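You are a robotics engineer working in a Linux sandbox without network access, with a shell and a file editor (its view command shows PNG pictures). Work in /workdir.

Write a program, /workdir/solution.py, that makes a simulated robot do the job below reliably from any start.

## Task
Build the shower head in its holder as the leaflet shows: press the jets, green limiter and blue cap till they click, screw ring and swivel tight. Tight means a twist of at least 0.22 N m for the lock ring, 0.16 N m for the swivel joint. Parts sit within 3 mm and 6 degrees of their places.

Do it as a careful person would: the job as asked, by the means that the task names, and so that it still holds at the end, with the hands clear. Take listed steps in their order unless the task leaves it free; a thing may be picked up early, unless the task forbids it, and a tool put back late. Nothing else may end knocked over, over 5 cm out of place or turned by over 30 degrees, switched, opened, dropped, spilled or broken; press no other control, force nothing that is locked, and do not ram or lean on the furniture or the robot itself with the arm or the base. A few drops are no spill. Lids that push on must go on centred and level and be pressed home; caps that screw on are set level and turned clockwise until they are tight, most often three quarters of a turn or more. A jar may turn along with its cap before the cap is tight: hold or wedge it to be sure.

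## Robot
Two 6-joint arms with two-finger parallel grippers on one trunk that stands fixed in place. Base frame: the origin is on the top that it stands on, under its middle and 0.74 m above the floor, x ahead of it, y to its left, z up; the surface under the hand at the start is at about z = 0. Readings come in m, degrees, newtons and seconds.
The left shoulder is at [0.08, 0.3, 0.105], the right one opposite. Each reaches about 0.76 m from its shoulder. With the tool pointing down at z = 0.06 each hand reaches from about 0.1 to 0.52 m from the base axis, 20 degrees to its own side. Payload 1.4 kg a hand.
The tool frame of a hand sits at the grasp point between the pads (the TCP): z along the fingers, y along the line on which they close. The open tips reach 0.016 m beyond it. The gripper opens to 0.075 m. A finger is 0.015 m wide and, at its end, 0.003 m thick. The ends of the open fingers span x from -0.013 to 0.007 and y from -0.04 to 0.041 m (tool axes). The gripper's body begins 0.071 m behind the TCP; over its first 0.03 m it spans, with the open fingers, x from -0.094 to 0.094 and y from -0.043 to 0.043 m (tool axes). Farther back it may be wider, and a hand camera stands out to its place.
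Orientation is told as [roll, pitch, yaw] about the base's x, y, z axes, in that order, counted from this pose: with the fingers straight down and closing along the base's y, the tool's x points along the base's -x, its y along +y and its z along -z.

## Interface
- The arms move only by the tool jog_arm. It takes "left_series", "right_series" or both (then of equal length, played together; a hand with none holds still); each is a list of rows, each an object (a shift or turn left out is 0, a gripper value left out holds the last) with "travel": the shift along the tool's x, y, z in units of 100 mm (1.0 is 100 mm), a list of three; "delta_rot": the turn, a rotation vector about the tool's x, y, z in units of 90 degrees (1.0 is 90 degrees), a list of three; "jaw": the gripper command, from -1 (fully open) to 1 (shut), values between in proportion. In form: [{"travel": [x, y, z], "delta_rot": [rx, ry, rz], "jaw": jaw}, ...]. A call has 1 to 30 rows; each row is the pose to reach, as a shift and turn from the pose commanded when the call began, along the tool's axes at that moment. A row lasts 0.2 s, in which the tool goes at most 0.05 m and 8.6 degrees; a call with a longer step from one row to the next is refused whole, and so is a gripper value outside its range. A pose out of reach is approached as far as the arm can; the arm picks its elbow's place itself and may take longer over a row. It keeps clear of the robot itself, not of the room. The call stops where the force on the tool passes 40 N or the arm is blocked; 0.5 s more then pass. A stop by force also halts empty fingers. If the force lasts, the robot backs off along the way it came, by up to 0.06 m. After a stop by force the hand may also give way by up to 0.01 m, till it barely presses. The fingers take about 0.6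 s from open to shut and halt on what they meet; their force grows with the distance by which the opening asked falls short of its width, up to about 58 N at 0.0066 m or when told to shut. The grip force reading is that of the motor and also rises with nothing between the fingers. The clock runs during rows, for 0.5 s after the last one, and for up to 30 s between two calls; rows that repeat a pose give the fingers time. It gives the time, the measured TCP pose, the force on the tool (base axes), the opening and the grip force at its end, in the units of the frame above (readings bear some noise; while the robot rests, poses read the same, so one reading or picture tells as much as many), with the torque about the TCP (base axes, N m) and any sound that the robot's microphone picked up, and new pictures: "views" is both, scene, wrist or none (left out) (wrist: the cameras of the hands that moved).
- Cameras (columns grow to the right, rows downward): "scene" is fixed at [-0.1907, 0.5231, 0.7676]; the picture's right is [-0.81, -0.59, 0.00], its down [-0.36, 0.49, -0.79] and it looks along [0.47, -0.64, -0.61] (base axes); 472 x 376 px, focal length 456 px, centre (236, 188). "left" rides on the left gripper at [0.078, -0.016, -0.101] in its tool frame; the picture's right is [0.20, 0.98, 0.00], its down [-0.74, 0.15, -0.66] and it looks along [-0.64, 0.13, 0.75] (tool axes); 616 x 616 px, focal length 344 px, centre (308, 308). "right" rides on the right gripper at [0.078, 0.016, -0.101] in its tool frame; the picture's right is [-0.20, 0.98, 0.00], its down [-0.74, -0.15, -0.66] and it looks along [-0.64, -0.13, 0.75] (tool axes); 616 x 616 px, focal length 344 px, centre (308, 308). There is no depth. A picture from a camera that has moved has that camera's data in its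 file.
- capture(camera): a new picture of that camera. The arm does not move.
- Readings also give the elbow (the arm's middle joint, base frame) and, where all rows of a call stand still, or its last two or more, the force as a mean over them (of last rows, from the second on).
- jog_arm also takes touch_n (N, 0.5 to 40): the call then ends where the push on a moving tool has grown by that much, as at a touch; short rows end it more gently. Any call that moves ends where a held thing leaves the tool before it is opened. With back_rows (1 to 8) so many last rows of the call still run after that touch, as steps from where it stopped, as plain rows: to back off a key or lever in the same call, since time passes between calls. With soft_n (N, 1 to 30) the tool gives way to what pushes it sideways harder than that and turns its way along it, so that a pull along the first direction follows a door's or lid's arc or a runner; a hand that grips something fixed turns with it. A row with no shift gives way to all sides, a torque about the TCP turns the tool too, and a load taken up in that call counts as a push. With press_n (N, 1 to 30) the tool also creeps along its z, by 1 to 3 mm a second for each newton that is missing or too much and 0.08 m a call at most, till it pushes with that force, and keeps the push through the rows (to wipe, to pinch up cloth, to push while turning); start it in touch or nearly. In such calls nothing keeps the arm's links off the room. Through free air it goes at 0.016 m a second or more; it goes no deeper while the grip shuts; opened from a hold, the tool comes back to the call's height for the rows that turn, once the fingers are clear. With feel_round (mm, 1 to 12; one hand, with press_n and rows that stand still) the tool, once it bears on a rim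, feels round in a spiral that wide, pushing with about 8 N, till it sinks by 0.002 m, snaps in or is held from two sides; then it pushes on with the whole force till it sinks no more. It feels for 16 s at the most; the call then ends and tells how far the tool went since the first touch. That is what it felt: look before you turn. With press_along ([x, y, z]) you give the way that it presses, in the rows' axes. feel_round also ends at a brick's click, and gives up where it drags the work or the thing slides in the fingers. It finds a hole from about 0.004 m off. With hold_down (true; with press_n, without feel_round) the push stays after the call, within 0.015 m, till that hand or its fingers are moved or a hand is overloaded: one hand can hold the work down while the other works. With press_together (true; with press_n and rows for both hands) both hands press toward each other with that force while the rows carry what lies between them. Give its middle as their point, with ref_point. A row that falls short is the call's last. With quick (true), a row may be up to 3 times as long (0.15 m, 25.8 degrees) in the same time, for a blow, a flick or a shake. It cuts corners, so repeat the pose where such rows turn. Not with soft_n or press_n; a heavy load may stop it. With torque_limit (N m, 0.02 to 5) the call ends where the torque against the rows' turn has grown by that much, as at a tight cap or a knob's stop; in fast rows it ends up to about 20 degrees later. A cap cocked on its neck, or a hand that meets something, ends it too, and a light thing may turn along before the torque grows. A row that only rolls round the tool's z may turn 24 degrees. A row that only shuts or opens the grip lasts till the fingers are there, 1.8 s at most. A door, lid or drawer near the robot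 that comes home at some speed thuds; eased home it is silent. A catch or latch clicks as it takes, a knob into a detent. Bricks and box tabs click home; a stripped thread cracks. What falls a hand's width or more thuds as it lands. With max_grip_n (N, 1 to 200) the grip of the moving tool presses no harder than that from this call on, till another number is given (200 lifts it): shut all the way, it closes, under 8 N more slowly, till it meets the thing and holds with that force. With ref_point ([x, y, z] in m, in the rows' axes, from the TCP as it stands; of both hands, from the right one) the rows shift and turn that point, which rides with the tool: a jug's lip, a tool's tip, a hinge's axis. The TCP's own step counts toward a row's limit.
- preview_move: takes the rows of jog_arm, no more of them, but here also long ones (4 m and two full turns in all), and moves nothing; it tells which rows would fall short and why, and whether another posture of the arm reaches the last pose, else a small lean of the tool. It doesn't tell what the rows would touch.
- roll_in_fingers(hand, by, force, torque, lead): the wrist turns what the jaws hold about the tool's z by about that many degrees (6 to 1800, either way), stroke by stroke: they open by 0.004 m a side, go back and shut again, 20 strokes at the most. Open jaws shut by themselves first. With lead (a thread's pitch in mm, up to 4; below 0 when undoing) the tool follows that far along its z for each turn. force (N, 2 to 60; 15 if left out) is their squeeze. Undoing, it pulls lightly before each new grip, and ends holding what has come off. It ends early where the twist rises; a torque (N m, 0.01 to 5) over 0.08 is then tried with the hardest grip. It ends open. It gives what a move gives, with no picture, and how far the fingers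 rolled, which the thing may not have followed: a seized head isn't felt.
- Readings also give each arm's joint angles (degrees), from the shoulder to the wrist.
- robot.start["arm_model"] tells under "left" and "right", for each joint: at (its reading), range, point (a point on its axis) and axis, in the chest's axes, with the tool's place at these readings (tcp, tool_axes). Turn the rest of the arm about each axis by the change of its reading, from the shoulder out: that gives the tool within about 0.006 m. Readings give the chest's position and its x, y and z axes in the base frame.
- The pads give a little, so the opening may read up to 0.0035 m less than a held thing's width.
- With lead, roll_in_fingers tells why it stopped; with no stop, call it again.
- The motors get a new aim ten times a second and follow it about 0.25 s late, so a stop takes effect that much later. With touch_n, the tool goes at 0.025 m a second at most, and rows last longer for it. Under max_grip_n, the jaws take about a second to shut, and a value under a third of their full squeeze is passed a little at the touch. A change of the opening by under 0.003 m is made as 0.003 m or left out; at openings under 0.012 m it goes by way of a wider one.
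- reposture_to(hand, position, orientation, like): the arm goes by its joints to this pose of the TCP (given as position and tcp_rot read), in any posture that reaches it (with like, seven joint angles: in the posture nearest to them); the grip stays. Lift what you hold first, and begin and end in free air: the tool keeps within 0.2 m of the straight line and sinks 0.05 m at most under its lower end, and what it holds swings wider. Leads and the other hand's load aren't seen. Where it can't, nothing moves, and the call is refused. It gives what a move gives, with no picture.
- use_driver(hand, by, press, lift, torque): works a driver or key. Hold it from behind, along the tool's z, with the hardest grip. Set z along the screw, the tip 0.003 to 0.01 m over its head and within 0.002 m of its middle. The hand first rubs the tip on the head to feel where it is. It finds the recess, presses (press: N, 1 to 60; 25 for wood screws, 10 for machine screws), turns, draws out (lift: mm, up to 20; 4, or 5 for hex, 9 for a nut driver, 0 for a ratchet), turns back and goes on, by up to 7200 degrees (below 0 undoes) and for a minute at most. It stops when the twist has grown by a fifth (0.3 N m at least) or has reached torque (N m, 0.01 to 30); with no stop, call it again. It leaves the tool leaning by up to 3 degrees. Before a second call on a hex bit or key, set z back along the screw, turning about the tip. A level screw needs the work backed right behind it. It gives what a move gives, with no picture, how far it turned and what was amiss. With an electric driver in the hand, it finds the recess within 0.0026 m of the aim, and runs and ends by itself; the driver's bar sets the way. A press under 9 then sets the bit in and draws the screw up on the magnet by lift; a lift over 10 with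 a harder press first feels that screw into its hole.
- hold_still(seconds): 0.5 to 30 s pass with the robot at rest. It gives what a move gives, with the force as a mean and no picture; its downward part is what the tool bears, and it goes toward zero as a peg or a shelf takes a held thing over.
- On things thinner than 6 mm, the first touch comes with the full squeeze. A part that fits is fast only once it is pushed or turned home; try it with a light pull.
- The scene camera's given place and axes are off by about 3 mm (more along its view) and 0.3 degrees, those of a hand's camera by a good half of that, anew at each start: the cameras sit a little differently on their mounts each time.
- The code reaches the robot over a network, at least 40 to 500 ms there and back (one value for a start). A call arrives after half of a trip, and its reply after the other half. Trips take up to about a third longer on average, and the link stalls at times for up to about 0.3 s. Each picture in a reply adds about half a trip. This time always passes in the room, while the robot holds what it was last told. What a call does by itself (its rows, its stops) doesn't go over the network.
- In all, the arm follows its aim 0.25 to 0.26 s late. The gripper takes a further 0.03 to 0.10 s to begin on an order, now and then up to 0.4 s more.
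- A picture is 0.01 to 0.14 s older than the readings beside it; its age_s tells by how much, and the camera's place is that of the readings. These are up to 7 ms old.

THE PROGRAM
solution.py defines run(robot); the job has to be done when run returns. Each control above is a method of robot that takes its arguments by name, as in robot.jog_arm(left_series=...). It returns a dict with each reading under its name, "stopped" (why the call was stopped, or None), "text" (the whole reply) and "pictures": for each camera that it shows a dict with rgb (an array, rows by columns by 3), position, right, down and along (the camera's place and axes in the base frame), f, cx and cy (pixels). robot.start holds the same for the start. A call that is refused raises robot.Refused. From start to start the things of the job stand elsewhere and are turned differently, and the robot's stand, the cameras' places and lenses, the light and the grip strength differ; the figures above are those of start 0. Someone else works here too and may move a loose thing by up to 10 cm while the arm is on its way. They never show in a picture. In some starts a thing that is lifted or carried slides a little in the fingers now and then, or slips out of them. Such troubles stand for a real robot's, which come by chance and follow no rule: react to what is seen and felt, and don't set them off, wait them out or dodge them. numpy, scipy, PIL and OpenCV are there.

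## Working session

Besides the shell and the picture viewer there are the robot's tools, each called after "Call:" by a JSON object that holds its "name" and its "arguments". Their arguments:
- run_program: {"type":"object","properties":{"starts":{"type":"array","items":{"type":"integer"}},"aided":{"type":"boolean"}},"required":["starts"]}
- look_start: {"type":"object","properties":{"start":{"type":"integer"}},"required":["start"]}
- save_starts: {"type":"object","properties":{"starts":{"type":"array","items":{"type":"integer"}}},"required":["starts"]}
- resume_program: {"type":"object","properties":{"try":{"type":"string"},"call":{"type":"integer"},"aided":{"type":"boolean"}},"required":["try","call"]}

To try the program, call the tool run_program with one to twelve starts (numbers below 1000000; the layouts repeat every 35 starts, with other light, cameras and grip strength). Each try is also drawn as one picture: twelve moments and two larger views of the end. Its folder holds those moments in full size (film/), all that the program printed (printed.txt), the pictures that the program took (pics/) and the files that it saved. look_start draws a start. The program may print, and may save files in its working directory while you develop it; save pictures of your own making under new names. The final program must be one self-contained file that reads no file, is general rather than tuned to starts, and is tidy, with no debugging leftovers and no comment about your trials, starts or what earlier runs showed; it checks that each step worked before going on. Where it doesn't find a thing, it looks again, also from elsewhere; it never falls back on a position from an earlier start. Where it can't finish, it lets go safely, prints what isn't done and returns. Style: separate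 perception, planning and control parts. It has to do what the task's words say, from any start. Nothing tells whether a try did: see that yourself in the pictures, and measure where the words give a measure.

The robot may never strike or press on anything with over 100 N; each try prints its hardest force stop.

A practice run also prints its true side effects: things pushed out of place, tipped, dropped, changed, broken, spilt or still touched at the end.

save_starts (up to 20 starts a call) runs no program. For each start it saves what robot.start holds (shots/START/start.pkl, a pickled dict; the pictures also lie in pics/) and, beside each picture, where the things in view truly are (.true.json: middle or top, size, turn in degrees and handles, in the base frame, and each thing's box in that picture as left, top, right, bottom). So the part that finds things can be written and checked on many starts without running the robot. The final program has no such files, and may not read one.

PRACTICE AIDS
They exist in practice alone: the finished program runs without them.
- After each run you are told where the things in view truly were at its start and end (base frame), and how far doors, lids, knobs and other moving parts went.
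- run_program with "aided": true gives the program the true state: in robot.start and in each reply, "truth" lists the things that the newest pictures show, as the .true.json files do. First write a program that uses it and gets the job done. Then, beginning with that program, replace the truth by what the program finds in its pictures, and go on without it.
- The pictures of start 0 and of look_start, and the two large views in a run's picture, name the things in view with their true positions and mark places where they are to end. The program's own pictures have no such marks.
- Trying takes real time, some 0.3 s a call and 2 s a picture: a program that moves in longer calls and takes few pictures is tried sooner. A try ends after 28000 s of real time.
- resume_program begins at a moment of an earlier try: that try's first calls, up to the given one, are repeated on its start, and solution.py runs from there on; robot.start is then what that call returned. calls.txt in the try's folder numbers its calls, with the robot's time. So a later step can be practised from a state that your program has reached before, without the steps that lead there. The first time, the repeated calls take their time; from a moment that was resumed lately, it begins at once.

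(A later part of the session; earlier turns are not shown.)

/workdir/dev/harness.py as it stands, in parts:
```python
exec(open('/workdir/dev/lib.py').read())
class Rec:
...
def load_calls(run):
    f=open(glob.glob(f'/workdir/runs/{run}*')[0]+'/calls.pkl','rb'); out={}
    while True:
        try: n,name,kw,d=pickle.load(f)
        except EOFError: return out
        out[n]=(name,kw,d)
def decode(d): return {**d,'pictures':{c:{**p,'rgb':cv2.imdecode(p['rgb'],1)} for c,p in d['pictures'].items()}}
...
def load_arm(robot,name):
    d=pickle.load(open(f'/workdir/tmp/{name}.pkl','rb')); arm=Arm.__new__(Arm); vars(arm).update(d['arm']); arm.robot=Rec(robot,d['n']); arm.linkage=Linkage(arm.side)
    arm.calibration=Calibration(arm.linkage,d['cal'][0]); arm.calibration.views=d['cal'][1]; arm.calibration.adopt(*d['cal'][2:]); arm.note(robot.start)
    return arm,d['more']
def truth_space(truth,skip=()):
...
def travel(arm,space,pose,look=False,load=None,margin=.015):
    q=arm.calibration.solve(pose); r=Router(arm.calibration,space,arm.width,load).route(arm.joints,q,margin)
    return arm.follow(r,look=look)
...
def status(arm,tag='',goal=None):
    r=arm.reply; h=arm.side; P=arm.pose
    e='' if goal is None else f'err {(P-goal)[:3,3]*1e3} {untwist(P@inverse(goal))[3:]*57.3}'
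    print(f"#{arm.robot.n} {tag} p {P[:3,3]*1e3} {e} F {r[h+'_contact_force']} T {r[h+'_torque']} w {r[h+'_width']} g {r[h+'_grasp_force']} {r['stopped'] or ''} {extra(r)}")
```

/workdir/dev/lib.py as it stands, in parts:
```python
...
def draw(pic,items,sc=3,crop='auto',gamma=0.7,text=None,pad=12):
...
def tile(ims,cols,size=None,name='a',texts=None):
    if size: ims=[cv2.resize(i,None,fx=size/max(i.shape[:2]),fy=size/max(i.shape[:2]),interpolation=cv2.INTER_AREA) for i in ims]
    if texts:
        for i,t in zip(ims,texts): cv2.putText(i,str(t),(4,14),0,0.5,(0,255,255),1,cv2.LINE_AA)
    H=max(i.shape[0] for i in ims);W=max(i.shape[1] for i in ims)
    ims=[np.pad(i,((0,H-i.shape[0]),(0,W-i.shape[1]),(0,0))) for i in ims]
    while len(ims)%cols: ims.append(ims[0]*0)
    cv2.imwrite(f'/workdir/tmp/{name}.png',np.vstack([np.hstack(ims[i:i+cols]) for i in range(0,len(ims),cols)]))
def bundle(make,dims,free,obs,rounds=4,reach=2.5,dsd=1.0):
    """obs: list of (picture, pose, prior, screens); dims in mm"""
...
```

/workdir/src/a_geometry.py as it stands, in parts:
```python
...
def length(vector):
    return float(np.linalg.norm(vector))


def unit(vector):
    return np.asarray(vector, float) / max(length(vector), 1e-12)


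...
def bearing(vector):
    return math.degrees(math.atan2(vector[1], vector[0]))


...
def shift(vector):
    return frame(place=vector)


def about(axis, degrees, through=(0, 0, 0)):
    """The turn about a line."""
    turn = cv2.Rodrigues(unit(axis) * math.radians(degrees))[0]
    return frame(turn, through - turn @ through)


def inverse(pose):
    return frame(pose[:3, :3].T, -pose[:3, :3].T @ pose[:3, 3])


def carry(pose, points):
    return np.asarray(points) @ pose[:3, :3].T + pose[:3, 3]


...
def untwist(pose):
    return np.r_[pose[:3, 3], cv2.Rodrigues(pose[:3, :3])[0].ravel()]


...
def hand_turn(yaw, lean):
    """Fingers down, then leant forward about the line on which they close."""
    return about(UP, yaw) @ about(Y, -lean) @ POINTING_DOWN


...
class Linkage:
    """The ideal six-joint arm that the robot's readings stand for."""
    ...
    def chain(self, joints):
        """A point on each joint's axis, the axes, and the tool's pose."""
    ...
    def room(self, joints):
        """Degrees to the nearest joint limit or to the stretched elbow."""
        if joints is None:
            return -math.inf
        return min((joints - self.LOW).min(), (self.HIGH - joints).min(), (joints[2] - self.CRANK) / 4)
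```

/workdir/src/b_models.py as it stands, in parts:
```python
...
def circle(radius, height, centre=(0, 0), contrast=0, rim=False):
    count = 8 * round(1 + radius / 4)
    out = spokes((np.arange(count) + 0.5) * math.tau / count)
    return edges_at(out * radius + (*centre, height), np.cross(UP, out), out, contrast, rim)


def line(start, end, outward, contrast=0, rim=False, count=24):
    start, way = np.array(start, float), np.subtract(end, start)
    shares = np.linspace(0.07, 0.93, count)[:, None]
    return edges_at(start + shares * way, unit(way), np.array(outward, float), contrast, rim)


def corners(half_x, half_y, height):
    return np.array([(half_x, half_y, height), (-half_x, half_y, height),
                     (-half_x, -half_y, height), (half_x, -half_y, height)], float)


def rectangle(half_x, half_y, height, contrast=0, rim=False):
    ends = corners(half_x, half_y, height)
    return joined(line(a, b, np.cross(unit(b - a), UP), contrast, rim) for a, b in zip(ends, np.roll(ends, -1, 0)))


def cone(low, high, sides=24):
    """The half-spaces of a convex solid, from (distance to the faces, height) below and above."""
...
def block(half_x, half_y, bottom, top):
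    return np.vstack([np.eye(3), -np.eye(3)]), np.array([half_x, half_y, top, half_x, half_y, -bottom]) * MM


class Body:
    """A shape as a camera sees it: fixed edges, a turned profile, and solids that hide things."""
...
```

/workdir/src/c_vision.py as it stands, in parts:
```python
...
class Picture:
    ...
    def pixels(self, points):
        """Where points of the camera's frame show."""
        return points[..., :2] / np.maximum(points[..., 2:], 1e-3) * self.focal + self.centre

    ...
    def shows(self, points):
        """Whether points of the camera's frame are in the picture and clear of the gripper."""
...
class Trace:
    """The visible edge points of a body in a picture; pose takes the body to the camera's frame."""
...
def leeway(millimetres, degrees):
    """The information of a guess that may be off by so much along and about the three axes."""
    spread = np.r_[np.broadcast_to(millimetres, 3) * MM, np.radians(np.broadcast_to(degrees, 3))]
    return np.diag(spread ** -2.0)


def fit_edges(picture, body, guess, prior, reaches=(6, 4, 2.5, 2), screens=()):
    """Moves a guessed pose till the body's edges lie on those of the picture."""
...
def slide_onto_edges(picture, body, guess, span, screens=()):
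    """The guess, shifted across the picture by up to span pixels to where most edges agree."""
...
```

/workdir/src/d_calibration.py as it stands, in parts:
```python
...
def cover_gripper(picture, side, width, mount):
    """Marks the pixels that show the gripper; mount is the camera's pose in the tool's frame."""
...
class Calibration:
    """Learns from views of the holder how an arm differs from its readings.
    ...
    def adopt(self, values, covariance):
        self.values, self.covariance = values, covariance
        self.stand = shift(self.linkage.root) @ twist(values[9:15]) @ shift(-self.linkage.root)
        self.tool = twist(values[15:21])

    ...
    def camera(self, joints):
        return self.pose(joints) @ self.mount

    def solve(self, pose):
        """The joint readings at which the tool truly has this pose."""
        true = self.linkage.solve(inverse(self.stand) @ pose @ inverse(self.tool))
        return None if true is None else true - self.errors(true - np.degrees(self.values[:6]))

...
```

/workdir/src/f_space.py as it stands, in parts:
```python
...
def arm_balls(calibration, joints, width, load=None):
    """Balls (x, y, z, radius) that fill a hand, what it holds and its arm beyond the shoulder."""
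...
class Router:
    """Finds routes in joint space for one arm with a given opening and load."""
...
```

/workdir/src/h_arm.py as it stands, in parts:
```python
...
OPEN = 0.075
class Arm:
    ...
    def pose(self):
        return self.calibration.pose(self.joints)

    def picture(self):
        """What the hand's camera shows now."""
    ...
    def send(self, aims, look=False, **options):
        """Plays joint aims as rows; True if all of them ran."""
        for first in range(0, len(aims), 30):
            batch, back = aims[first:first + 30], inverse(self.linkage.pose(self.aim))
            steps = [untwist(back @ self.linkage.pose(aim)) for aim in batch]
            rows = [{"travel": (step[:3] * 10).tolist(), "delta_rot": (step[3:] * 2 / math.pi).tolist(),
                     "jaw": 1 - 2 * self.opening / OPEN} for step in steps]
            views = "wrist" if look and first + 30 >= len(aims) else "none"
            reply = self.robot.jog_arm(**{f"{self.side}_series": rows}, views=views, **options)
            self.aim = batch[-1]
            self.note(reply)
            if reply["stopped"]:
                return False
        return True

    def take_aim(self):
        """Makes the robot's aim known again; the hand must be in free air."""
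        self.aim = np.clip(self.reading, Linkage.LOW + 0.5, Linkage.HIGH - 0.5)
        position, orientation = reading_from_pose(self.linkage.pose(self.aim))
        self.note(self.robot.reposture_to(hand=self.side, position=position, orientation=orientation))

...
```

Call:
{"name": "run_program", "arguments": {"starts": [18], "aided": true}}

```text
start 18: the program ran to its end; ended at 187 s after 89 calls; force stops 1, the hardest at 40 N; side effects: none; picture: runs/009_start18/film.png
truly, at the start (base frame, m): water spreader middle [0.291, 0.082, 0.007], turned -106.0 degrees; back shell middle [0.327, -0.649, 0.024], turned -5.0 degrees; grit filter middle [0.252, -0.099, 0.011], turned -1.0 degrees; jet insert middle [0.472, -0.317, 0.01], turned 177.0 degrees; jet insert middle [0.34, -0.027, 0.01], turned 34.0 degrees; jet insert middle [0.432, -0.168, 0.01], turned -76.0 degrees; jet insert middle [0.411, -0.001, 0.01], turned 146.0 degrees; lock ring middle [0.234, -0.419, 0.006], turned -162.0 degrees; flow limiter middle [0.179, -0.552, 0.008], turned -127.0 degrees; swivel joint middle [0.154, -0.356, 0.016], turned -60.0 degrees; dust cap middle [0.236, -0.169, 0.009], turned 133.0 degrees; shower face plate middle [0.36, -0.308, 0.053], turned -90.0 degrees; leaflet middle [0.615, -0.281, 0.133], turned -92.0 degrees
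truly, at the end (base frame, m): water spreader middle [0.291, 0.082, 0.007], turned -106.0 degrees; back shell middle [0.327, -0.649, 0.024], turned -5.0 degrees; grit filter middle [0.345, -0.109, 0.011], turned -3.0 degrees; jet insert middle [0.34, -0.027, 0.01], turned 34.0 degrees; jet insert middle [0.432, -0.168, 0.01], turned -76.0 degrees; jet insert middle [0.411, -0.001, 0.01], turned 146.0 degrees; lock ring middle [0.219, -0.402, 0.017], turned 130.0 degrees; flow limiter middle [0.186, -0.55, 0.008], turned -148.0 degrees; swivel joint middle [0.154, -0.356, 0.016], turned -60.0 degrees; dust cap middle [0.229, -0.155, 0.009], turned 136.0 degrees; shower face plate middle [0.441, -0.456, 0.048], turned -101.0 degrees; leaflet middle [0.616, -0.281, 0.133], turned -92.0 degrees
, 0.2] T [-0.01, 0.01, -0.01] w 0.0749 g 0.0 stopped in row 18 (right hand): the force on the tool passed its limit at 40 N (the readings are from after the stop); the commanded pose is now the measured one stops so far: 1, the hardest at 40 N | stopped in row 18 (right hand): the force on the tool passed its limit at 40 N (the readings are from after the stop); the commanded pose is now the measured one
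#82  p [ 314.67 -223.57   76.28]  F [-7.9, 17.4, 18.1] T [-1.86, -1.22, 0.26] w 0.075 g 1.3  stops so far: 1, the hardest at 40 N
#83  p [ 381.52 -287.06   57.06]  F [-1.2, 0.7, -0.7] T [-0.01, 0.02, -0.04] w 0.0749 g 0.1  right hand out of reach, approached as far as the arm can: row 3 (row 3: joint 4 at its end (1 is at the shoulder); short by 0.026 m and 2.0 degrees) | stops so far: 1, the hardest at 40 N
#84  p [ 383.43 -290.63   55.45]  F [-2.6, 0.8, -1.0] T [0.04, 0.03, -0.04] w 0.0749 g 0.0  right hand out of reach, approached as far as the arm can: row 1 (row 1: joint 4 at its end (1 is at the shoulder); short by 0.023 m and 5.0 degrees) | stops so far: 1, the hardest at 40 N
#85  p [ 388.24 -297.15   53.8 ]  F [-2.2, 0.5, 0.0] T [0.03, -0.01, -0.02] w 0.0749 g 0.0  right hand out of reach, approached as far as the arm can: row 1 (row 1: joint 4 at its end (1 is at the shoulder); short by 0.018 m and 3.0 degrees) | stops so far: 1, the hardest at 40 N
#86  p [ 389.16 -307.01   53.31]  F [-1.6, 0.5, -0.9] T [0.0, -0.03, 0.0] w 0.0749 g 0.1  right hand out of reach, approached as far as the arm can: row 1 (row 1: joint 4 at its end (1 is at the shoulder); short by 0.008 m and 3.0 degrees) | stops so far: 1, the hardest at 40 N
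#87  p [ 389.51 -306.97   53.22]  F [1.3, 0.8, -0.3] T [0.01, 0.03, 0.02] w 0.0749 g 0.0  right hand out of reach, approached as far as the arm can: row 1 (row 1: joint 4 at its end (1 is at the shoulder); short by 0.016 m and 5.0 degrees) | stops so far: 1, the hardest at 40 N
#88  p [ 389.39 -309.58   53.2 ]  F [-0.3, 0.6, 0.3] T [0.01, 0.02, 0.05] w 0.0749 g 0.1  right hand out of reach, approached as far as the arm can: row 1 (row 1: joint 4 at its end (1 is at the shoulder); short by 0.025 m and 7.0 degrees) | stops so far: 1, the hardest at 40 N
#89  p [ 388.55 -310.47   52.31]  F [-0.5, 0.4, -0.8] T [-0.02, 0.02, -0.02] w 0.0749 g 0.1  right hand out of reach, approached as far as the arm can: row 1 (row 1: joint 4 at its end (1 is at the shoulder); short by 0.02 m and 7.0 degrees) | stops so far: 1, the hardest at 40 N
```

```bash
cd /workdir; head -c 3500 runs/009_start18/printed.txt
```

```text
7 0.89 336 [-3.82 -7.55 -4.07 -2.26  1.37  0.17]
8 0.91 304 [ 0.86 -1.1   0.03  0.   -0.01 -0.07]
9 0.91 355 [ 0.33 -0.6  -0.01  0.05 -0.05  0.03]
10 0.75 311 [-0.15  0.24  0.8  -0.02  0.13  0.07]
11 0.86 316 [-1.48  1.04  0.16  0.22 -0.08  0.11]
12 0.93 369 [ 0.53  0.26 -0.02 -0.11 -0.04  0.07]
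13 0.9 355 [-0.8  -0.5  -0.25 -0.07  0.28  0.05]
14 0.88 344 [ 0.59 -0.27  0.36 -0.   -0.09  0.06]
15 0.9 339 [ 0.38 -0.04  0.05  0.01  0.01  0.1 ]
16 0.89 310 [ 0.38 -0.34 -0.47 -0.1  -0.12 -0.06]
saved cal18 at call 16
#58  p [  95.2  -445.58   52.85]  F [1.6, -0.8, 0.3] T [-0.05, 0.03, 0.0] w 0.0749 g 0.1  right hand out of reach, approached as far as the arm can: row 6 (row 6: the arm would meet the robot's body; short by 0.014 m and 4.0 degrees)
#81  p [ 282.58 -163.11   25.87]  F [-0.4, 1.1, 0.2] T [-0.01, 0.01, -0.01] w 0.0749 g 0.0 stopped in row 18 (right hand): the force on the tool passed its limit at 40 N (the readings are from after the stop); the commanded pose is now the measured one stops so far: 1, the hardest at 40 N | stopped in row 18 (right hand): the force on the tool passed its limit at 40 N (the readings are from after the stop); the commanded pose is now the measured one
#82  p [ 314.67 -223.57   76.28]  F [-7.9, 17.4, 18.1] T [-1.86, -1.22, 0.26] w 0.075 g 1.3  stops so far: 1, the hardest at 40 N
#83  p [ 381.52 -287.06   57.06]  F [-1.2, 0.7, -0.7] T [-0.01, 0.02, -0.04] w 0.0749 g 0.1  right hand out of reach, approached as far as the arm can: row 3 (row 3: joint 4 at its end (1 is at the shoulder); short by 0.026 m and 2.0 degrees) | stops so far: 1, the hardest at 40 N
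#84  p [ 383.43 -290.63   55.45]  F [-2.6, 0.8, -1.0] T [0.04, 0.03, -0.04] w 0.0749 g 0.0  right hand out of reach, approached as far as the arm can: row 1 (row 1: joint 4 at its end (1 is at the shoulder); short by 0.023 m and 5.0 degrees) | stops so far: 1, the hardest at 40 N
#85  p [ 388.24 -297.15   53.8 ]  F [-2.2, 0.5, 0.0] T [0.03, -0.01, -0.02] w 0.0749 g 0.0  right hand out of reach, approached as far as the arm can: row 1 (row 1: joint 4 at its end (1 is at the shoulder); short by 0.018 m and 3.0 degrees) | stops so far: 1, the hardest at 40 N
#86  p [ 389.16 -307.01   53.31]  F [-1.6, 0.5, -0.9] T [0.0, -0.03, 0.0] w 0.0749 g 0.1  right hand out of reach, approached as far as the arm can: row 1 (row 1: joint 4 at its end (1 is at the shoulder); short by 0.008 m and 3.0 degrees) | stops so far: 1, the hardest at 40 N
#87  p [ 389.51 -306.97   53.22]  F [1.3, 0.8, -0.3] T [0.01, 0.03, 0.02] w 0.0749 g 0.0  right hand out of reach, approached as far as the arm can: row 1 (row 1: joint 4 at its end (1 is at the shoulder); short by 0.016 m and 5.0 degrees) | stops so far: 1, the hardest at 40 N
#88  p [ 389.39 -309.58   53.2 ]  F [-0.3, 0.6, 0.3] T [0.01, 0.02, 0.05] w 0.0749 g 0.1  right hand out of reach, approached as far as the arm can: row 1 (row 1: joint 4 at its end (1 is at the shoulder); short by 0.025 m and 7.0 degrees) | stops so far: 1, the hardest at 40 N
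#89  p [ 388.55 -310.47   52.31]  F [-0.5, 0.4, -0.8] T [-0.02, 0.02, -0.02] w 0.0749 g 0.1  right hand out of reach, approached as far as the arm can: row 1 (row 1: joint 4 at its end (1 is at the shoulder); short by 0.02 m and 7.0 degrees) | stops so far: 1, the hardest at 40 N
```

View /workdir/runs/009_start18/film.png

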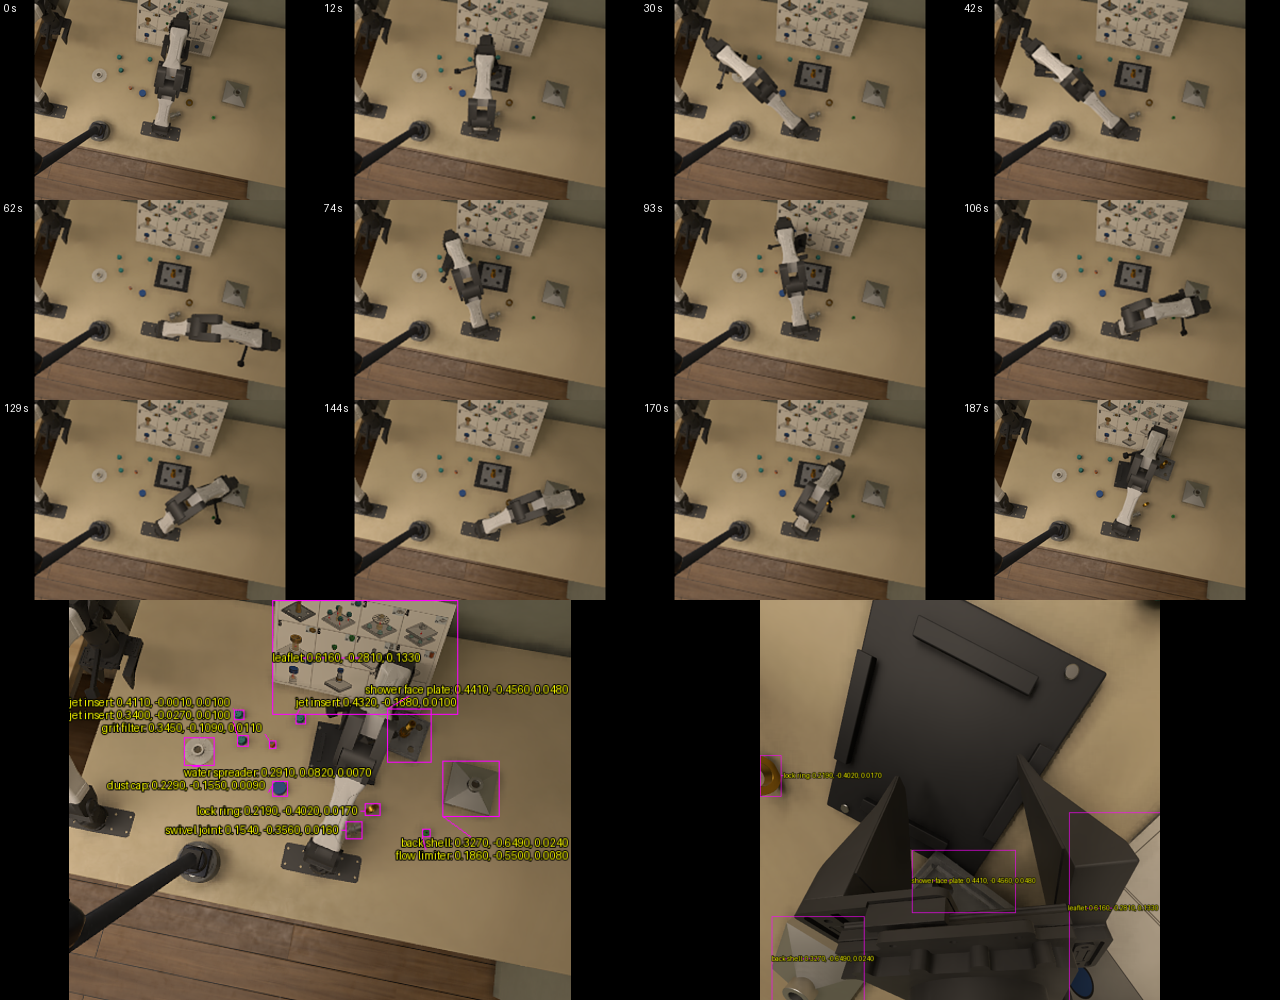

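```bash
cd /workdir; cat > dev/dims.py <<'E'
exec(open('/workdir/dev/harness.py').read())
class G:
    def __init__(s,d): vars(s).update(d)
def jet(d):
    g=G(d); return Body([circle(g.rt-g.c,20)][:0],profile=[(g.rp-.8,0),(g.rp,1),(g.rp,g.z1),(g.rf,g.z1),(g.rf,g.z2),(g.rt,g.z2),(g.rt,g.h-1),(g.rt-g.c,g.h)])
def limiter(d):
    g=G(d); return Body([circle(g.rd,g.h,contrast=1)],profile=[(g.rp-.6,0),(g.rp,.8),(g.rp,g.z1),(g.rt,g.z1),(g.rt,g.h-1),(g.rt-g.c,g.h)])
def filt(d):
    g=G(d); return Body([circle(g.rd,g.h)],profile=[(g.r-g.c0,0),(g.r,1),(g.r,g.h-1),(g.r-g.c,g.h)])
def cap(d):
    g=G(d); return Body(profile=[(g.r0,0),(g.r,g.h-1),(g.r-g.c,g.h)])
def ring(d):
    g=G(d); return Body([circle(g.rb,g.h)],profile=[(g.r-.5,0),(g.r,.7),(g.r,g.h-.7),(g.r-.5,g.h)])
def spreader(d):
    g=G(d); return Body([circle(g.rb,g.h,contrast=1),circle(g.rh,g.h),circle(g.rh,g.z2)],profile=[(g.r,0),(g.r,g.z1),(g.rh,g.z2),(g.rh,g.h)])
def shell(d):
    g=G(d); top=corners(g.a,g.a,g.z1); up=corners(g.b,g.b,g.z2)
    return Body([circle(g.rb,g.h),circle(g.rc,g.h),rectangle(g.a,g.a,g.z1),rectangle(g.a,g.a,0,rim=True),*(line(a,b,np.cross(a,UP)/80) for a,b in zip(top,up))],
        [block(g.a-.2,g.a-.2,0,g.z1),cone((g.a-.2,g.z1),(g.b-.2,g.z2),4)],profile=[(g.rc,g.z2-2),(g.rc,g.h)])
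def swivel(d):
    g=G(d); return Body([circle(g.b0,0),circle(g.b1,g.h),circle(g.rn,0),circle(g.rt,g.h)],profile=[(g.rn,0),(g.rn,g.z1),(g.r1,g.z1),(g.r2,g.z1+5),(g.r3,g.z2-3),(g.r3,g.z2),(g.rt,g.z2),(g.rt,g.h)])
M={'jet insert':(jet,dict(rp=9.3,z1=8,rf=13.5,z2=10,rt=11,h=20,c=1)),'flow limiter':(limiter,dict(rd=3,rp=6,z1=7,rt=9,h=16,c=1)),
 'grit filter':(filt,dict(rd=5.5,r=8,h=21,c=1,c0=1)),'dust cap':(cap,dict(r0=18,r=18,h=18,c=.8)),'lock ring':(ring,dict(rb=11,r=18,h=12)),
 'water spreader':(spreader,dict(rb=11,rh=15.5,h=14,z2=5,z1=1.5,r=40)),'back shell':(shell,dict(a=60,b=12,z1=12,z2=36,rb=11,rc=17.5,h=48)),
 'swivel joint':(swivel,dict(b0=11,b1=8.5,h=54,rn=16,z1=26,r1=14,r2=12,r3=9,z2=42,rt=14))}
if __name__=='__main__':
  allobs={}
  for run,calf,lim in eval(sys.argv[1]):
    C=load_calls(run); S=pickle.load(open(f'tmp/{calf}.pkl','rb')); cal=Calibration(Linkage('right'),S['cal'][0]); cal.adopt(*S['cal'][2:])
    for name,n,q,truth in pickle.load(open(glob.glob(f'runs/{run}*')[0]+'/obs.pkl','rb')):
        if n>lim: continue
        r=decode(C[n][2]); p=Picture(r['pictures']['right']); cover_gripper(p,'right',r['right_width'],cal.mount); cam=cal.camera(q)
        for t in truth:
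            if t['name'] not in M: continue
            P=shift((*t['centre'][:2],0))@about(UP,t['yaw'])
            if 'swivel' in t['name']: P=shift(t['centre'])@about(UP,t['yaw']+eval(sys.argv[2]))@about(Y,t['tilt'])@shift((0,0,-.027))
            T=inverse(cam)@P; mk,d=M[t['name']]; b=mk(d)
            if length(T[:3,3])>.26 or Trace(p,b,T).count<25: continue
            Pr=leeway(3,.4) if 'swivel' in t['name'] else leeway((3,3,.7),(.3,.3,1))
            m=fit_edges(p,b,slide_onto_edges(p,b,T,14),Pr,(4,3,2.5))
            allobs.setdefault(t['name'],[]).append((p,T,m,Pr,cam))
  ims=[];tx=[]
  for name,O in allobs.items():
    mk,d=M[name]; O=[o for o in O if o[2].quality>.3]
    if len(O)<3: print(name,'few'); continue
    obs=[]
    for p,T,m,Pr,cam in O:
        e=untwist(inverse(T)@m.pose); obs.append((p,T@shift((e[0],e[1],e[2] if 'swivel' in name else 0)),Pr,()))
    d,poses,sd=bundle(mk,d,list(d),obs,rounds=5,reach=4); d,poses,sd=bundle(mk,d,list(d),[(o[0],T@shift((0,0,0 if 'swivel' in name else -(inverse(o[1])@T)[2,3])),o[2],()) for o,T in zip(obs,poses)],rounds=5)
    Q=[fit_edges(o[0],mk(d),T,o[2],(2,)).quality for o,T in zip(obs,poses)]
    print(name,len(O),{k:round(v,2) for k,v in d.items()},'q',np.percentile(Q,[10,50,90]),'z',np.percentile([(o[4]@T)[2,3]*1e3 for o,T in zip(O,poses)],[10,50,90]))
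    for i in np.argsort([length(T[:3,3]) for T in poses])[[0,2]]: ims.append(draw(obs[i][0],[(mk(d),poses[i])],sc=5))
  tile(ims,4,400)
E
python3 dev/dims.py "[('009','cal18',57)]" 0
```

```text
water spreader 5 {'rb': 10.89, 'rh': 16.37, 'h': 11.46, 'z2': 0.67, 'z1': 0.0, 'r': 40.89} q [0.81 0.84 0.87] z [-0.32 -0.04  0.4 ]
jet insert 20 {'rp': 9.69, 'z1': 7.38, 'rf': 13.56, 'z2': 7.38, 'rt': 10.98, 'h': 19.5, 'c': 0.77} q [0.7  0.75 0.78] z [-0.17  0.01  0.19]
grit filter 12 {'rd': 5.38, 'r': 7.7, 'h': 21.08, 'c': 0.84, 'c0': 0.66} q [0.86 0.91 0.94] z [-0.2  -0.03  0.32]
back shell 5 {'a': 60.84, 'b': 12.77, 'z1': 15.76, 'z2': 37.65, 'rb': 11.38, 'rc': 18.85, 'h': 48.84} q [0.65 0.67 0.76] z [-0.43  0.03  0.54]
flow limiter 4 {'rd': 2.79, 'rp': 6.0, 'z1': 6.87, 'rt': 8.76, 'h': 16.23, 'c': 1.33} q [0.84 0.88 0.93] z [-0.24  0.03  0.29]
dust cap 10 {'r0': 17.97, 'r': 18.06, 'h': 17.22, 'c': 0.15} q [0.85 0.93 0.95] z [-0.23  0.01  0.17]
lock ring 5 {'rb': 10.7, 'r': 18.27, 'h': 11.64} q [0.8  0.81 0.85] z [-0.14 -0.01  0.19]
swivel joint few
```

View /workdir/tmp/a.png

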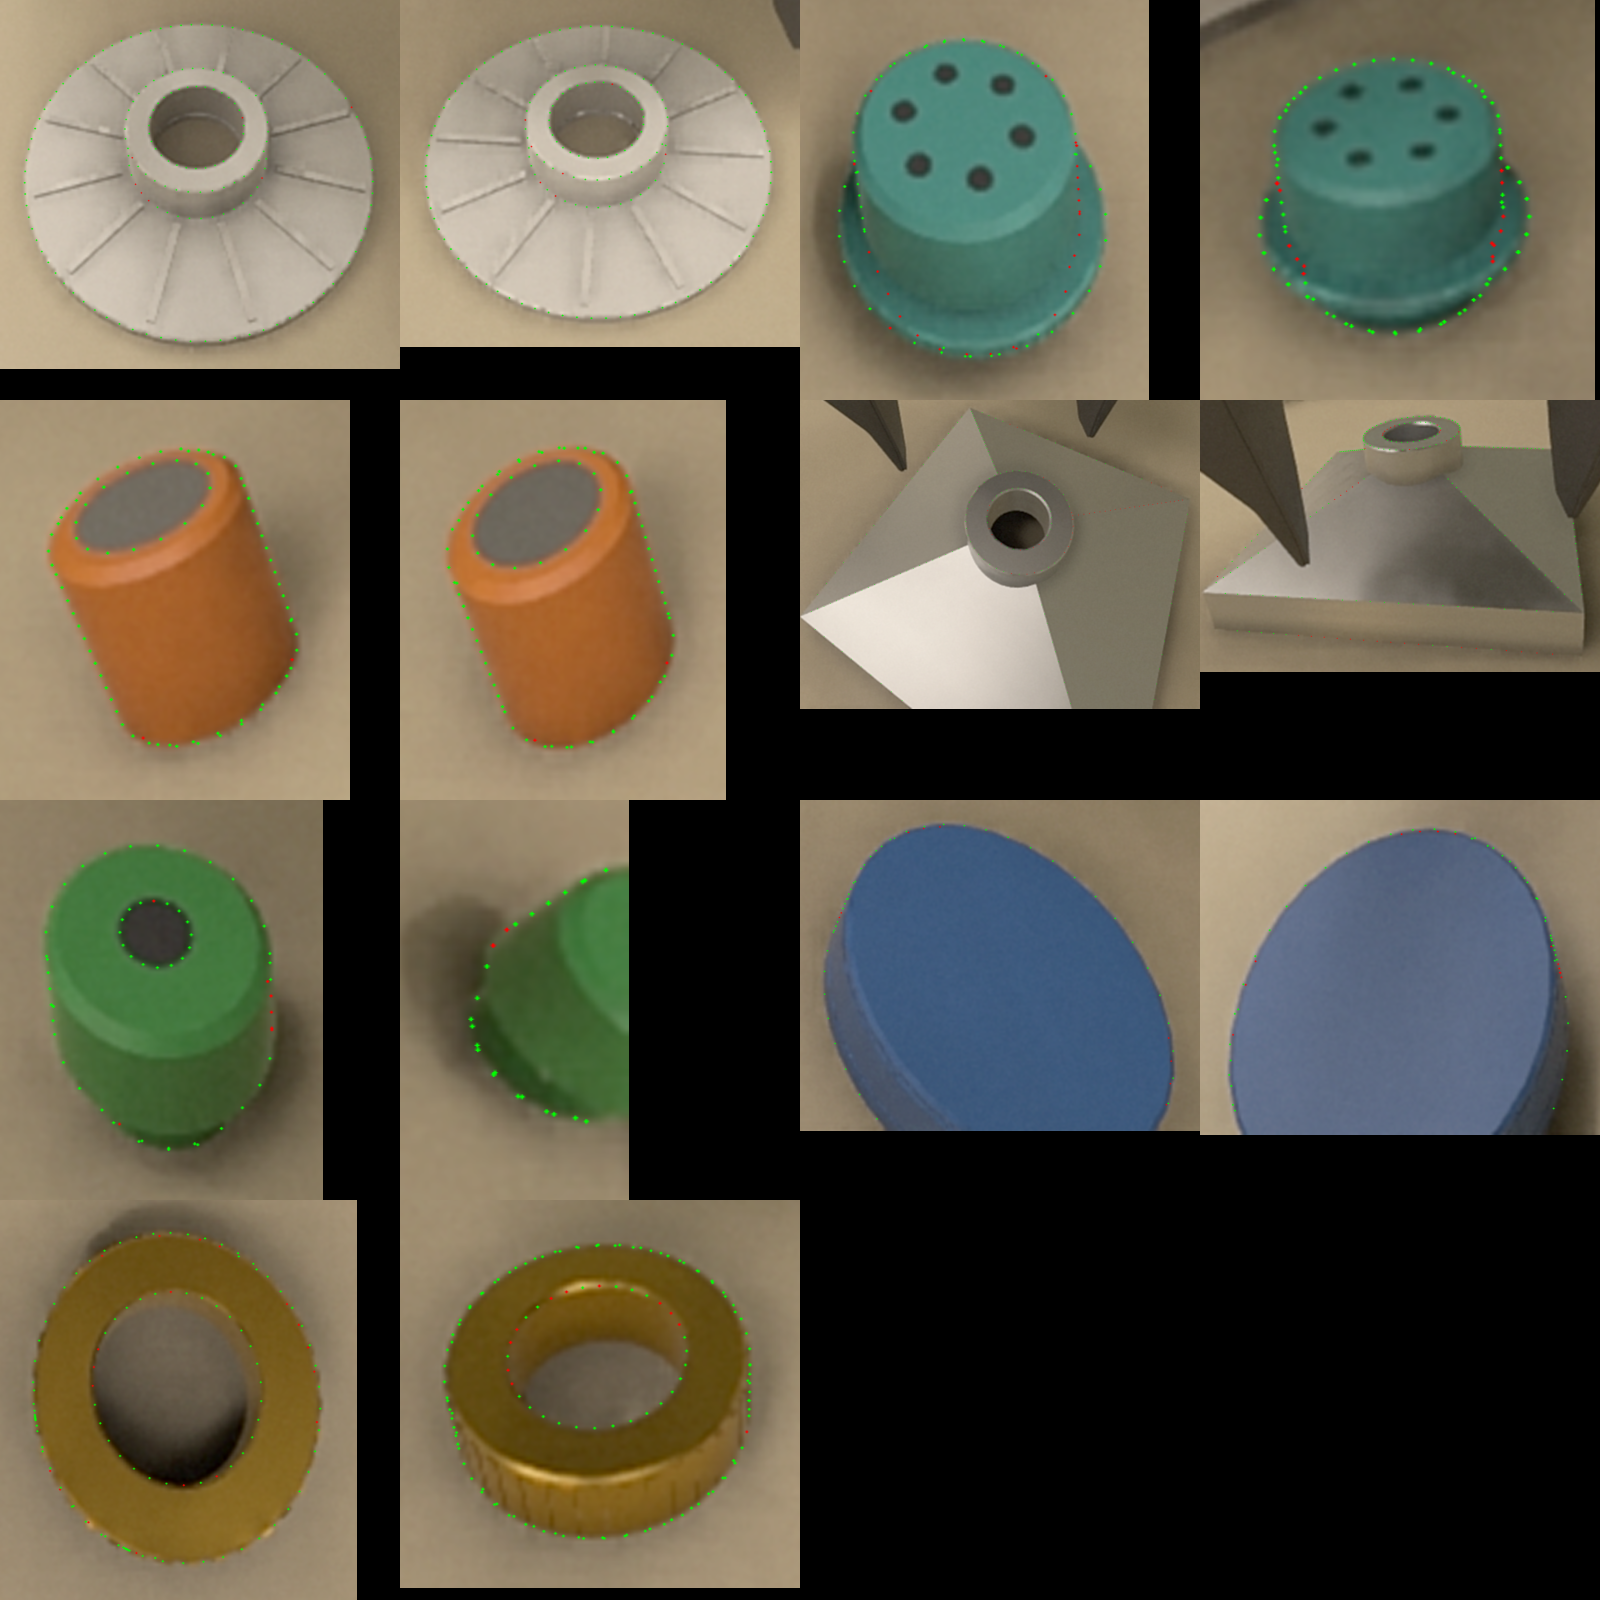

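```bash
cd /workdir; python3 - <<'E'
s=open('src/h_arm.py').read()
s=s.replace('''            if reply["stopped"]:
                return False
        return True
''','''            if reply["stopped"]:
                self.aim = self.reading
                return False
            if "out of reach" in reply["text"]:
                self.take_aim()
                return False
        return True
''')
open('src/h_arm.py','w').write(s)
E
cat > solution.py <<'E'
exec(open('/workdir/dev/harness.py').read())
def run(robot):
    arm,more=load_arm(robot,'cal18'); rec=arm.robot; truth=more['truth']; space=truth_space(truth); rng=np.random.default_rng(1)
    out=[]
    def probe(poses):
        back=inverse(arm.linkage.pose(arm.aim)); steps=[untwist(back@p) for p in poses]
        rows=[{"travel":(s[:3]*10).tolist(),"delta_rot":(s[3:]*2/math.pi).tolist()} for s in steps]
        try: t=robot.preview_move(right_series=rows)['text']
        except robot.Refused as e: t='REFUSED '+str(e)
        out.append((poses,t))
    for yaw in(0,40,80,110,-40,-80,-110):
        for lean in(-25,0,25):
            for z in(.015,.08,.16):
                probe([shift((.06+r,-.3,z))@hand_turn(yaw,lean) for r in np.arange(.30,.02,-.01)])
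    for yaw in(0,50,100,-50,-100):
        for z in(.015,.1):
            for r in(.2,.3,.4):
                probe([shift(np.array([.06,-.3,z])+about(UP,a)[:3,0]*r)@hand_turn(a+yaw,10) for a in np.arange(20,105,3)])
    pickle.dump(out,open('/workdir/tmp/probe.pkl','wb')); print(out[1][1])
    obs=[]; done=set(); R=Router(arm.calibration,space,OPEN)
    for t in truth[::-1]:
        if t['name'] in done or 'plate' in t['name'] or 'leaf' in t['name']: continue
        done.add(t['name']); c=np.array(t['centre']); az=bearing(c-arm.linkage.root); V=[]
        for i in range(6000):
            low=len(V)<3; yaw=az+rng.uniform(-115,115); lean=rng.uniform(30,45) if low else rng.uniform(-15,30)
            P=shift(c)@hand_turn(yaw,lean)@shift(rng.uniform((-.005,-.005,-.03),(.01,.005,.02) if low else (.03,.005,-.01)))@shift(unit((.078,0,-.101))*rng.uniform(0,.05))
            q=arm.calibration.solve(P); B=None if q is None else arm_balls(arm.calibration,q,OPEN)[:-11]
            if arm.linkage.room(q)>3 and R.gap(q)>.009 and (np.linalg.norm(B[:,:2]-arm.linkage.root[:2],axis=1)-B[:,3]).min()>.1: V.append((yaw,P))
            if len(V)>=8: break
        for _,P in sorted(V,key=lambda a:a[0]):
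            try: ok=travel(arm,space,P,look=True)
            except Trouble as e: print(e); continue
            p=arm.picture(); obs.append((t['name'],rec.n,p.joints,[u for u in arm.reply['truth']]))
            if not ok: status(arm)
    pickle.dump(obs,open('obs.pkl','wb'))
E
```

```text
(no output)
```

Call:
{"name": "resume_program", "arguments": {"try": "009_start18", "call": 16, "aided": true}}

```text
start 18: the program ran to its end; ended at 173 s after 152 calls; force stops 0; side effects: none; picture: runs/010_start18/film.png
truly, at the start (base frame, m): water spreader middle [0.291, 0.082, 0.007], turned -106.0 degrees; back shell middle [0.327, -0.649, 0.024], turned -5.0 degrees; grit filter middle [0.252, -0.099, 0.011], turned -1.0 degrees; jet insert middle [0.472, -0.317, 0.01], turned 177.0 degrees; jet insert middle [0.34, -0.027, 0.01], turned 34.0 degrees; jet insert middle [0.432, -0.168, 0.01], turned -76.0 degrees; jet insert middle [0.411, -0.001, 0.01], turned 146.0 degrees; lock ring middle [0.234, -0.419, 0.006], turned -162.0 degrees; flow limiter middle [0.179, -0.552, 0.008], turned -127.0 degrees; swivel joint middle [0.154, -0.356, 0.016], turned -60.0 degrees; dust cap middle [0.236, -0.169, 0.009], turned 133.0 degrees; shower face plate middle [0.36, -0.308, 0.053], turned -90.0 degrees; leaflet middle [0.615, -0.281, 0.133], turned -92.0 degrees
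truly, at the end (base frame, m): water spreader middle [0.291, 0.082, 0.007], turned -106.0 degrees; back shell middle [0.327, -0.649, 0.024], turned -5.0 degrees; jet insert middle [0.472, -0.317, 0.01], turned 177.0 degrees; jet insert middle [0.34, -0.027, 0.01], turned 34.0 degrees; jet insert middle [0.432, -0.168, 0.01], turned -76.0 degrees; lock ring middle [0.234, -0.419, 0.006], turned -162.0 degrees; flow limiter middle [0.179, -0.552, 0.008], turned -127.0 degrees; swivel joint middle [0.154, -0.356, 0.016], turned -60.0 degrees; shower face plate middle [0.36, -0.308, 0.053], turned -90.0 degrees; leaflet middle [0.615, -0.281, 0.133], turned -92.0 degrees
right hand would fall short: row 1, 2, 3, 4, 5, 23, 24, 25, 26, 27, 28 (row 1: joint 4 at its end (1 is at the shoulder); short by 0.038 m and 11.0 degrees; no clear posture reaches the last pose from here)
```

```bash
cd /workdir; cat > tmp/t.py <<'E'
exec(open('/workdir/dev/lib.py').read())
import re
D=pickle.load(open('tmp/probe.pkl','rb')); K=Linkage('right'); cal=Calibration(K,np.eye(4)); cal.adopt(cal.USUAL*0,cal.covariance)
for k,(poses,t) in enumerate(D):
    m=re.search(r'row ([\d, ]+)',t); bad=set(map(int,m.group(1).replace(',',' ').split())) if m and 'short' in t else set()
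    last=None
    for i,P in enumerate(poses):
        q=K.solve(P)
        if K.room(q)<.5: continue
        if i+1 in bad:
            B=arm_balls(cal,q,OPEN); H=B[:-11]; pts=K.chain(q)[0]
            g=np.linalg.norm(H[:,:2]-K.root[:2],axis=1)-H[:,3]; j=g.argmin()
            a,b=pts[1],pts[2]; u=((H[:,:3]-a)@(b-a)/((b-a)@(b-a))).clip(0,1); gu=np.linalg.norm(H[:,:3]-a-u[:,None]*(b-a),axis=1)-H[:,3]
            gp=np.linalg.norm(B[:,:2],axis=1)-B[:,3]
            print(k,'r %.2f z %.3f'%(length(P[:2,3]-K.root[:2]),P[2,3]),q.round(),'base %.0f at z %.0f r%.0f upper %.0f pole %.0f'%(g[j]*1e3,H[j,2]*1e3,H[j,3]*1e3,gu.min()*1e3,gp.min()*1e3),re.findall(r'\(row \d+: ([^;]*)',t)); break
E
python3 tmp/t.py | cut -c1-170
```

```text
0 r 0.11 z 0.015 [  0.   7. 134.  64.  90.  -0.] base 64 at z 148 r17 upper 39 pole 264 ["the arm would meet the robot's body"]
1 r 0.08 z 0.080 [  0.  -8. 132.  81.  90.  -0.] base 35 at z 213 r17 upper 30 pole 253 ['joint 4 at its end (1 is at the shoulder)']
3 r 0.16 z 0.015 [  0.  -9. 139.  50.  90.  -0.] base 61 at z 123 r17 upper 43 pole 252 ["the arm would meet the robot's body"]
4 r 0.12 z 0.080 [  0. -24. 134.  70.  90.  -0.] base 22 at z 188 r17 upper 34 pole 250 ["the arm would meet the robot's body"]
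6 r 0.19 z 0.015 [  0. -29. 153.  32.  90.  -0.] base 53 at z 77 r17 upper 41 pole 250 ["the arm would meet the robot's body"]
7 r 0.18 z 0.080 [  0. -36. 140.  51.  90.  -0.] base 43 at z 142 r17 upper 38 pole 250 ["the arm would meet the robot's body"]
9 r 0.11 z 0.015 [ 20.   4. 138.  62.  98. -18.] base 60 at z 148 r17 upper 40 pole 253 ["the arm would meet the robot's body"]
10 r 0.08 z 0.080 [ 23. -11. 134.  81.  97. -15.] base 30 at z 213 r17 upper 30 pole 249 ['joint 4 at its end (1 is at the shoulder)']
12 r 0.13 z 0.015 [ 10. -19. 146.  53.  90. -30.] base 52 at z 123 r17 upper 43 pole 256 ["the arm would meet the robot's body"]
13 r 0.09 z 0.080 [ 13. -33. 138.  75.  90. -27.] base 27 at z 188 r17 upper 39 pole 256 ["the arm would meet the robot's body"]
15 r 0.12 z 0.015 [-11. -47. 157.  53.  71. -48.] base 51 at z 77 r17 upper 43 pole 233 ["the arm would meet the robot's body"]
16 r 0.10 z 0.080 [-14. -52. 144.  73.  70. -51.] base 41 at z 140 r8 upper 43 pole 227 ["the arm would meet the robot's body"]
18 r 0.10 z 0.015 [ 42.  -8. 148.  60. 105. -35.] base 50 at z 63 r4 upper 43 pole 213 ["the arm would meet the robot's body"]
19 r 0.11 z 0.080 [ 40. -15. 136.  78. 106. -37.] base 59 at z 128 r4 upper 42 pole 219 ["the arm would meet the robot's body"]
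21 r 0.12 z 0.015 [ 19. -28. 151.  57.  90. -61.] base 56 at z 81 r8 upper 43 pole 241 ["the arm would meet the robot's body"]
22 r 0.11 z 0.080 [ 20. -34. 138.  75.  90. -60.] base 46 at z 146 r8 upper 36 pole 236 ["the arm would meet the robot's body"]
24 r 0.12 z 0.015 [-14. -32. 152.  62.  65. -95.] base 53 at z 75 r8 upper 39 pole 226 ["the arm would meet the robot's body"]
25 r 0.12 z 0.080 [-14. -35. 138.  79.  65. -95.] base 53 at z 140 r8 upper 40 pole 226 ["the arm would meet the robot's body"]
27 r 0.13 z 0.015 [ 48. -17. 154.  55. 112. -60.] base 57 at z 67 r8 upper 53 pole 197 ["the arm would meet the robot's body"]
28 r 0.13 z 0.080 [ 48. -25. 142.  75. 112. -60.] base 57 at z 132 r8 upper 44 pole 197 ["the arm would meet the robot's body"]
30 r 0.13 z 0.015 [ 20. -32. 153.  59.  90. -90.] base 57 at z 83 r8 upper 42 pole 253 ["the arm would meet the robot's body"]
31 r 0.12 z 0.080 [ 22. -37. 140.  77.  90. -88.] base 47 at z 148 r8 upper 44 pole 250 ["the arm would meet the robot's body"]
36 r 0.06 z 0.015 [-26.  -6. 147.  63.  84.  13.] base 34 at z 4 r2 upper 34 pole 250 ["the arm would meet the robot's body"]
37 r 0.08 z 0.080 [-23. -11. 134.  81.  83.  15.] base 51 at z 69 r2 upper 43 pole 241 ["the arm would meet the robot's body"]
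39 r 0.08 z 0.015 [-14. -33. 153.  60.  90.  26.] base 54 at z 81 r8 upper 39 pole 227 ["the arm would meet the robot's body"]
40 r 0.09 z 0.080 [-13. -33. 138.  75.  90.  27.] base 58 at z 188 r17 upper 44 pole 229 ["the arm would meet the robot's body"]
42 r 0.11 z 0.015 [ 12. -50. 158.  56. 110.  49.] base 50 at z 75 r8 upper 38 pole 210 ["the arm would meet the robot's body"]
43 r 0.10 z 0.080 [ 14. -52. 144.  73. 110.  51.] base 41 at z 140 r8 upper 43 pole 206 ["the arm would meet the robot's body"]
45 r 0.10 z 0.015 [-42.  -8. 148.  60.  75.  35.] base 50 at z 63 r4 upper 43 pole 243 ["the arm would meet the robot's body"]
46 r 0.11 z 0.080 [-40. -15. 136.  78.  74.  37.] base 59 at z 128 r4 upper 42 pole 222 ["the arm would meet the robot's body"]
48 r 0.12 z 0.015 [-19. -28. 151.  57.  90.  61.] base 56 at z 81 r8 upper 43 pole 219 ["the arm would meet the robot's body"]
49 r 0.11 z 0.080 [-20. -34. 138.  75.  90.  60.] base 46 at z 146 r8 upper 36 pole 213 ["the arm would meet the robot's body"]
51 r 0.12 z 0.015 [ 14. -32. 152.  62. 115.  95.] base 53 at z 75 r8 upper 39 pole 232 ["the arm would meet the robot's body"]
52 r 0.12 z 0.080 [ 14. -35. 138.  79. 115.  95.] base 53 at z 140 r8 upper 40 pole 232 ["the arm would meet the robot's body"]
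54 r 0.13 z 0.015 [-48. -17. 154.  55.  68.  60.] base 57 at z 67 r8 upper 53 pole 209 ["the arm would meet the robot's body"]
55 r 0.13 z 0.080 [-48. -25. 142.  75.  68.  60.] base 57 at z 132 r8 upper 44 pole 183 ["the arm would meet the robot's body"]
57 r 0.13 z 0.015 [-20. -32. 153.  59.  90.  90.] base 57 at z 83 r8 upper 42 pole 215 ["the arm would meet the robot's body"]
58 r 0.12 z 0.080 [-22. -37. 140.  77.  90.  88.] base 47 at z 148 r8 upper 44 pole 208 ["the arm would meet the robot's body"]
63 r 0.20 z 0.015 [ 86. -10. 139.  42.  90.  -0.] base 83 at z 107 r17 upper 63 pole 26 ["the arm would meet the robot's body"]
64 r 0.30 z 0.015 [ 83.  11. 117.  42.  90.   0.] base 182 at z 107 r17 upper 158 pole 31 ["the arm would meet the robot's body"]
65 r 0.40 z 0.015 [92. 32. 88. 50. 90.  0.] base 282 at z 107 r17 upper 219 pole -0 ["the arm would meet the robot's body"]
67 r 0.30 z 0.100 [ 89.   7. 102.  61.  90.   0.] base 182 at z 192 r17 upper 151 pole 5 ["the arm would meet the robot's body"]
68 r 0.40 z 0.100 [101.  29.  72.  68.  90.  -0.] base 282 at z 192 r17 upper 184 pole -45 ["the arm would meet the robot's body"]
69 r 0.20 z 0.015 [ 95. -11. 139.  45.  83. -46.] base 123 at z 107 r17 upper 106 pole 14 ["the arm would meet the robot's body"]
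70 r 0.30 z 0.015 [ 82.  11. 117.  45.  83. -47.] base 216 at z 107 r17 upper 193 pole 18 ["the arm would meet the robot's body"]
71 r 0.40 z 0.015 [ 97.  32.  88.  53.  83. -48.] base 312 at z 107 r17 upper 249 pole -25 ["the arm would meet the robot's body"]
72 r 0.20 z 0.100 [104. -16. 123.  66.  83. -46.] base 123 at z 192 r17 upper 123 pole 6 ["the arm would meet the robot's body"]
73 r 0.30 z 0.100 [ 88.   6. 102.  64.  83. -47.] base 216 at z 192 r17 upper 186 pole 1 ["the arm would meet the robot's body"]
75 r 0.20 z 0.015 [102. -11. 139.  53.  80. -96.] base 132 at z 89 r8 upper 113 pole 16 ["the arm would meet the robot's body"]
76 r 0.30 z 0.015 [ 86.  11. 117.  53.  80. -97.] base 230 at z 94 r8 upper 208 pole 17 ["the arm would meet the robot's body"]
77 r 0.40 z 0.015 [ 91.  31.  89.  61.  80. -98.] base 328 at z 99 r8 upper 245 pole 4 ["the arm would meet the robot's body"]
79 r 0.30 z 0.100 [ 92.   6. 103.  72.  80. -97.] base 230 at z 179 r8 upper 201 pole -9 ["the arm would meet the robot's body"]
80 r 0.40 z 0.100 [ 97.  29.  73.  80.  80. -98.] base 328 at z 184 r8 upper 223 pole -27 ["the arm would meet the robot's body"]
81 r 0.20 z 0.015 [ 92. -11. 139.  45.  97.  46.] base 143 at z 80 r8 upper 126 pole 24 ["the arm would meet the robot's body"]
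82 r 0.30 z 0.015 [ 87.  11. 117.  45.  97.  47.] base 242 at z 80 r8 upper 223 pole 24 ["the arm would meet the robot's body"]
83 r 0.40 z 0.015 [102.  32.  88.  53.  97.  48.] base 341 at z 107 r17 upper 254 pole -44 ["the arm would meet the robot's body"]
85 r 0.30 z 0.100 [ 93.   6. 102.  64.  97.  47.] base 242 at z 165 r8 upper 214 pole -5 ["the arm would meet the robot's body"]
87 r 0.20 z 0.015 [ 97. -11. 139.  53. 100.  96.] base 132 at z 89 r8 upper 113 pole 20 ["the arm would meet the robot's body"]
88 r 0.30 z 0.015 [ 89.  11. 117.  53. 100.  97.] base 230 at z 94 r8 upper 208 pole 7 ["the arm would meet the robot's body"]
89 r 0.40 z 0.015 [ 93.  31.  89.  61. 100.  98.] base 328 at z 99 r8 upper 245 pole -5 ["the arm would meet the robot's body"]
91 r 0.30 z 0.100 [ 89.   6. 103.  72. 100.  97.] base 230 at z 179 r8 upper 201 pole 7 ["the arm would meet the robot's body"]
```

```bash
cd /workdir; cat > tmp/t2.py <<'E'
exec(open('/workdir/dev/harness.py').read())
C=load_calls('010'); S=pickle.load(open(f'tmp/cal18.pkl','rb')); cal=Calibration(Linkage('right'),S['cal'][0]); cal.adopt(*S['cal'][2:]); best={}
for name,n,q,truth in pickle.load(open(glob.glob(f'runs/010*')[0]+'/obs.pkl','rb')):
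    r=decode(C[n][2]); p=Picture(r['pictures']['right']); cover_gripper(p,'right',r['right_width'],cal.mount); cam=cal.camera(q)
    for t in truth:
        X_=carry(inverse(cam),[t['centre']]); d=length(X_)
        if d<.22 and p.shows(X_)[0] and 'plate' not in t['name']:
            hf=int(max(t['size'])*344/d*.75); im=cv2.getRectSubPix((255*p.rgb[:,:,::-1]**.7).astype(np.uint8),(2*hf,2*hf),tuple(map(float,p.pixels(X_)[0])))
            best.setdefault(t['name'],[]).append(((cam[2,3]-t['centre'][2])/d,n,cv2.resize(im[::-1,::-1],(330,330),interpolation=cv2.INTER_CUBIC)))
print({k:len(v) for k,v in best.items()})
L=[sorted(v,key=lambda a:a[:2])[0] for v in best.values()]
tile([l[2] for l in L],4,texts=[f'{l[1]} {l[0]:.2f}' for l in L])
E
python3 tmp/t2.py
```

```text
{'grit filter': 15, 'dust cap': 13, 'lock ring': 9, 'flow limiter': 8, 'swivel joint': 7, 'jet insert': 20, 'back shell': 8, 'water spreader': 8}
```

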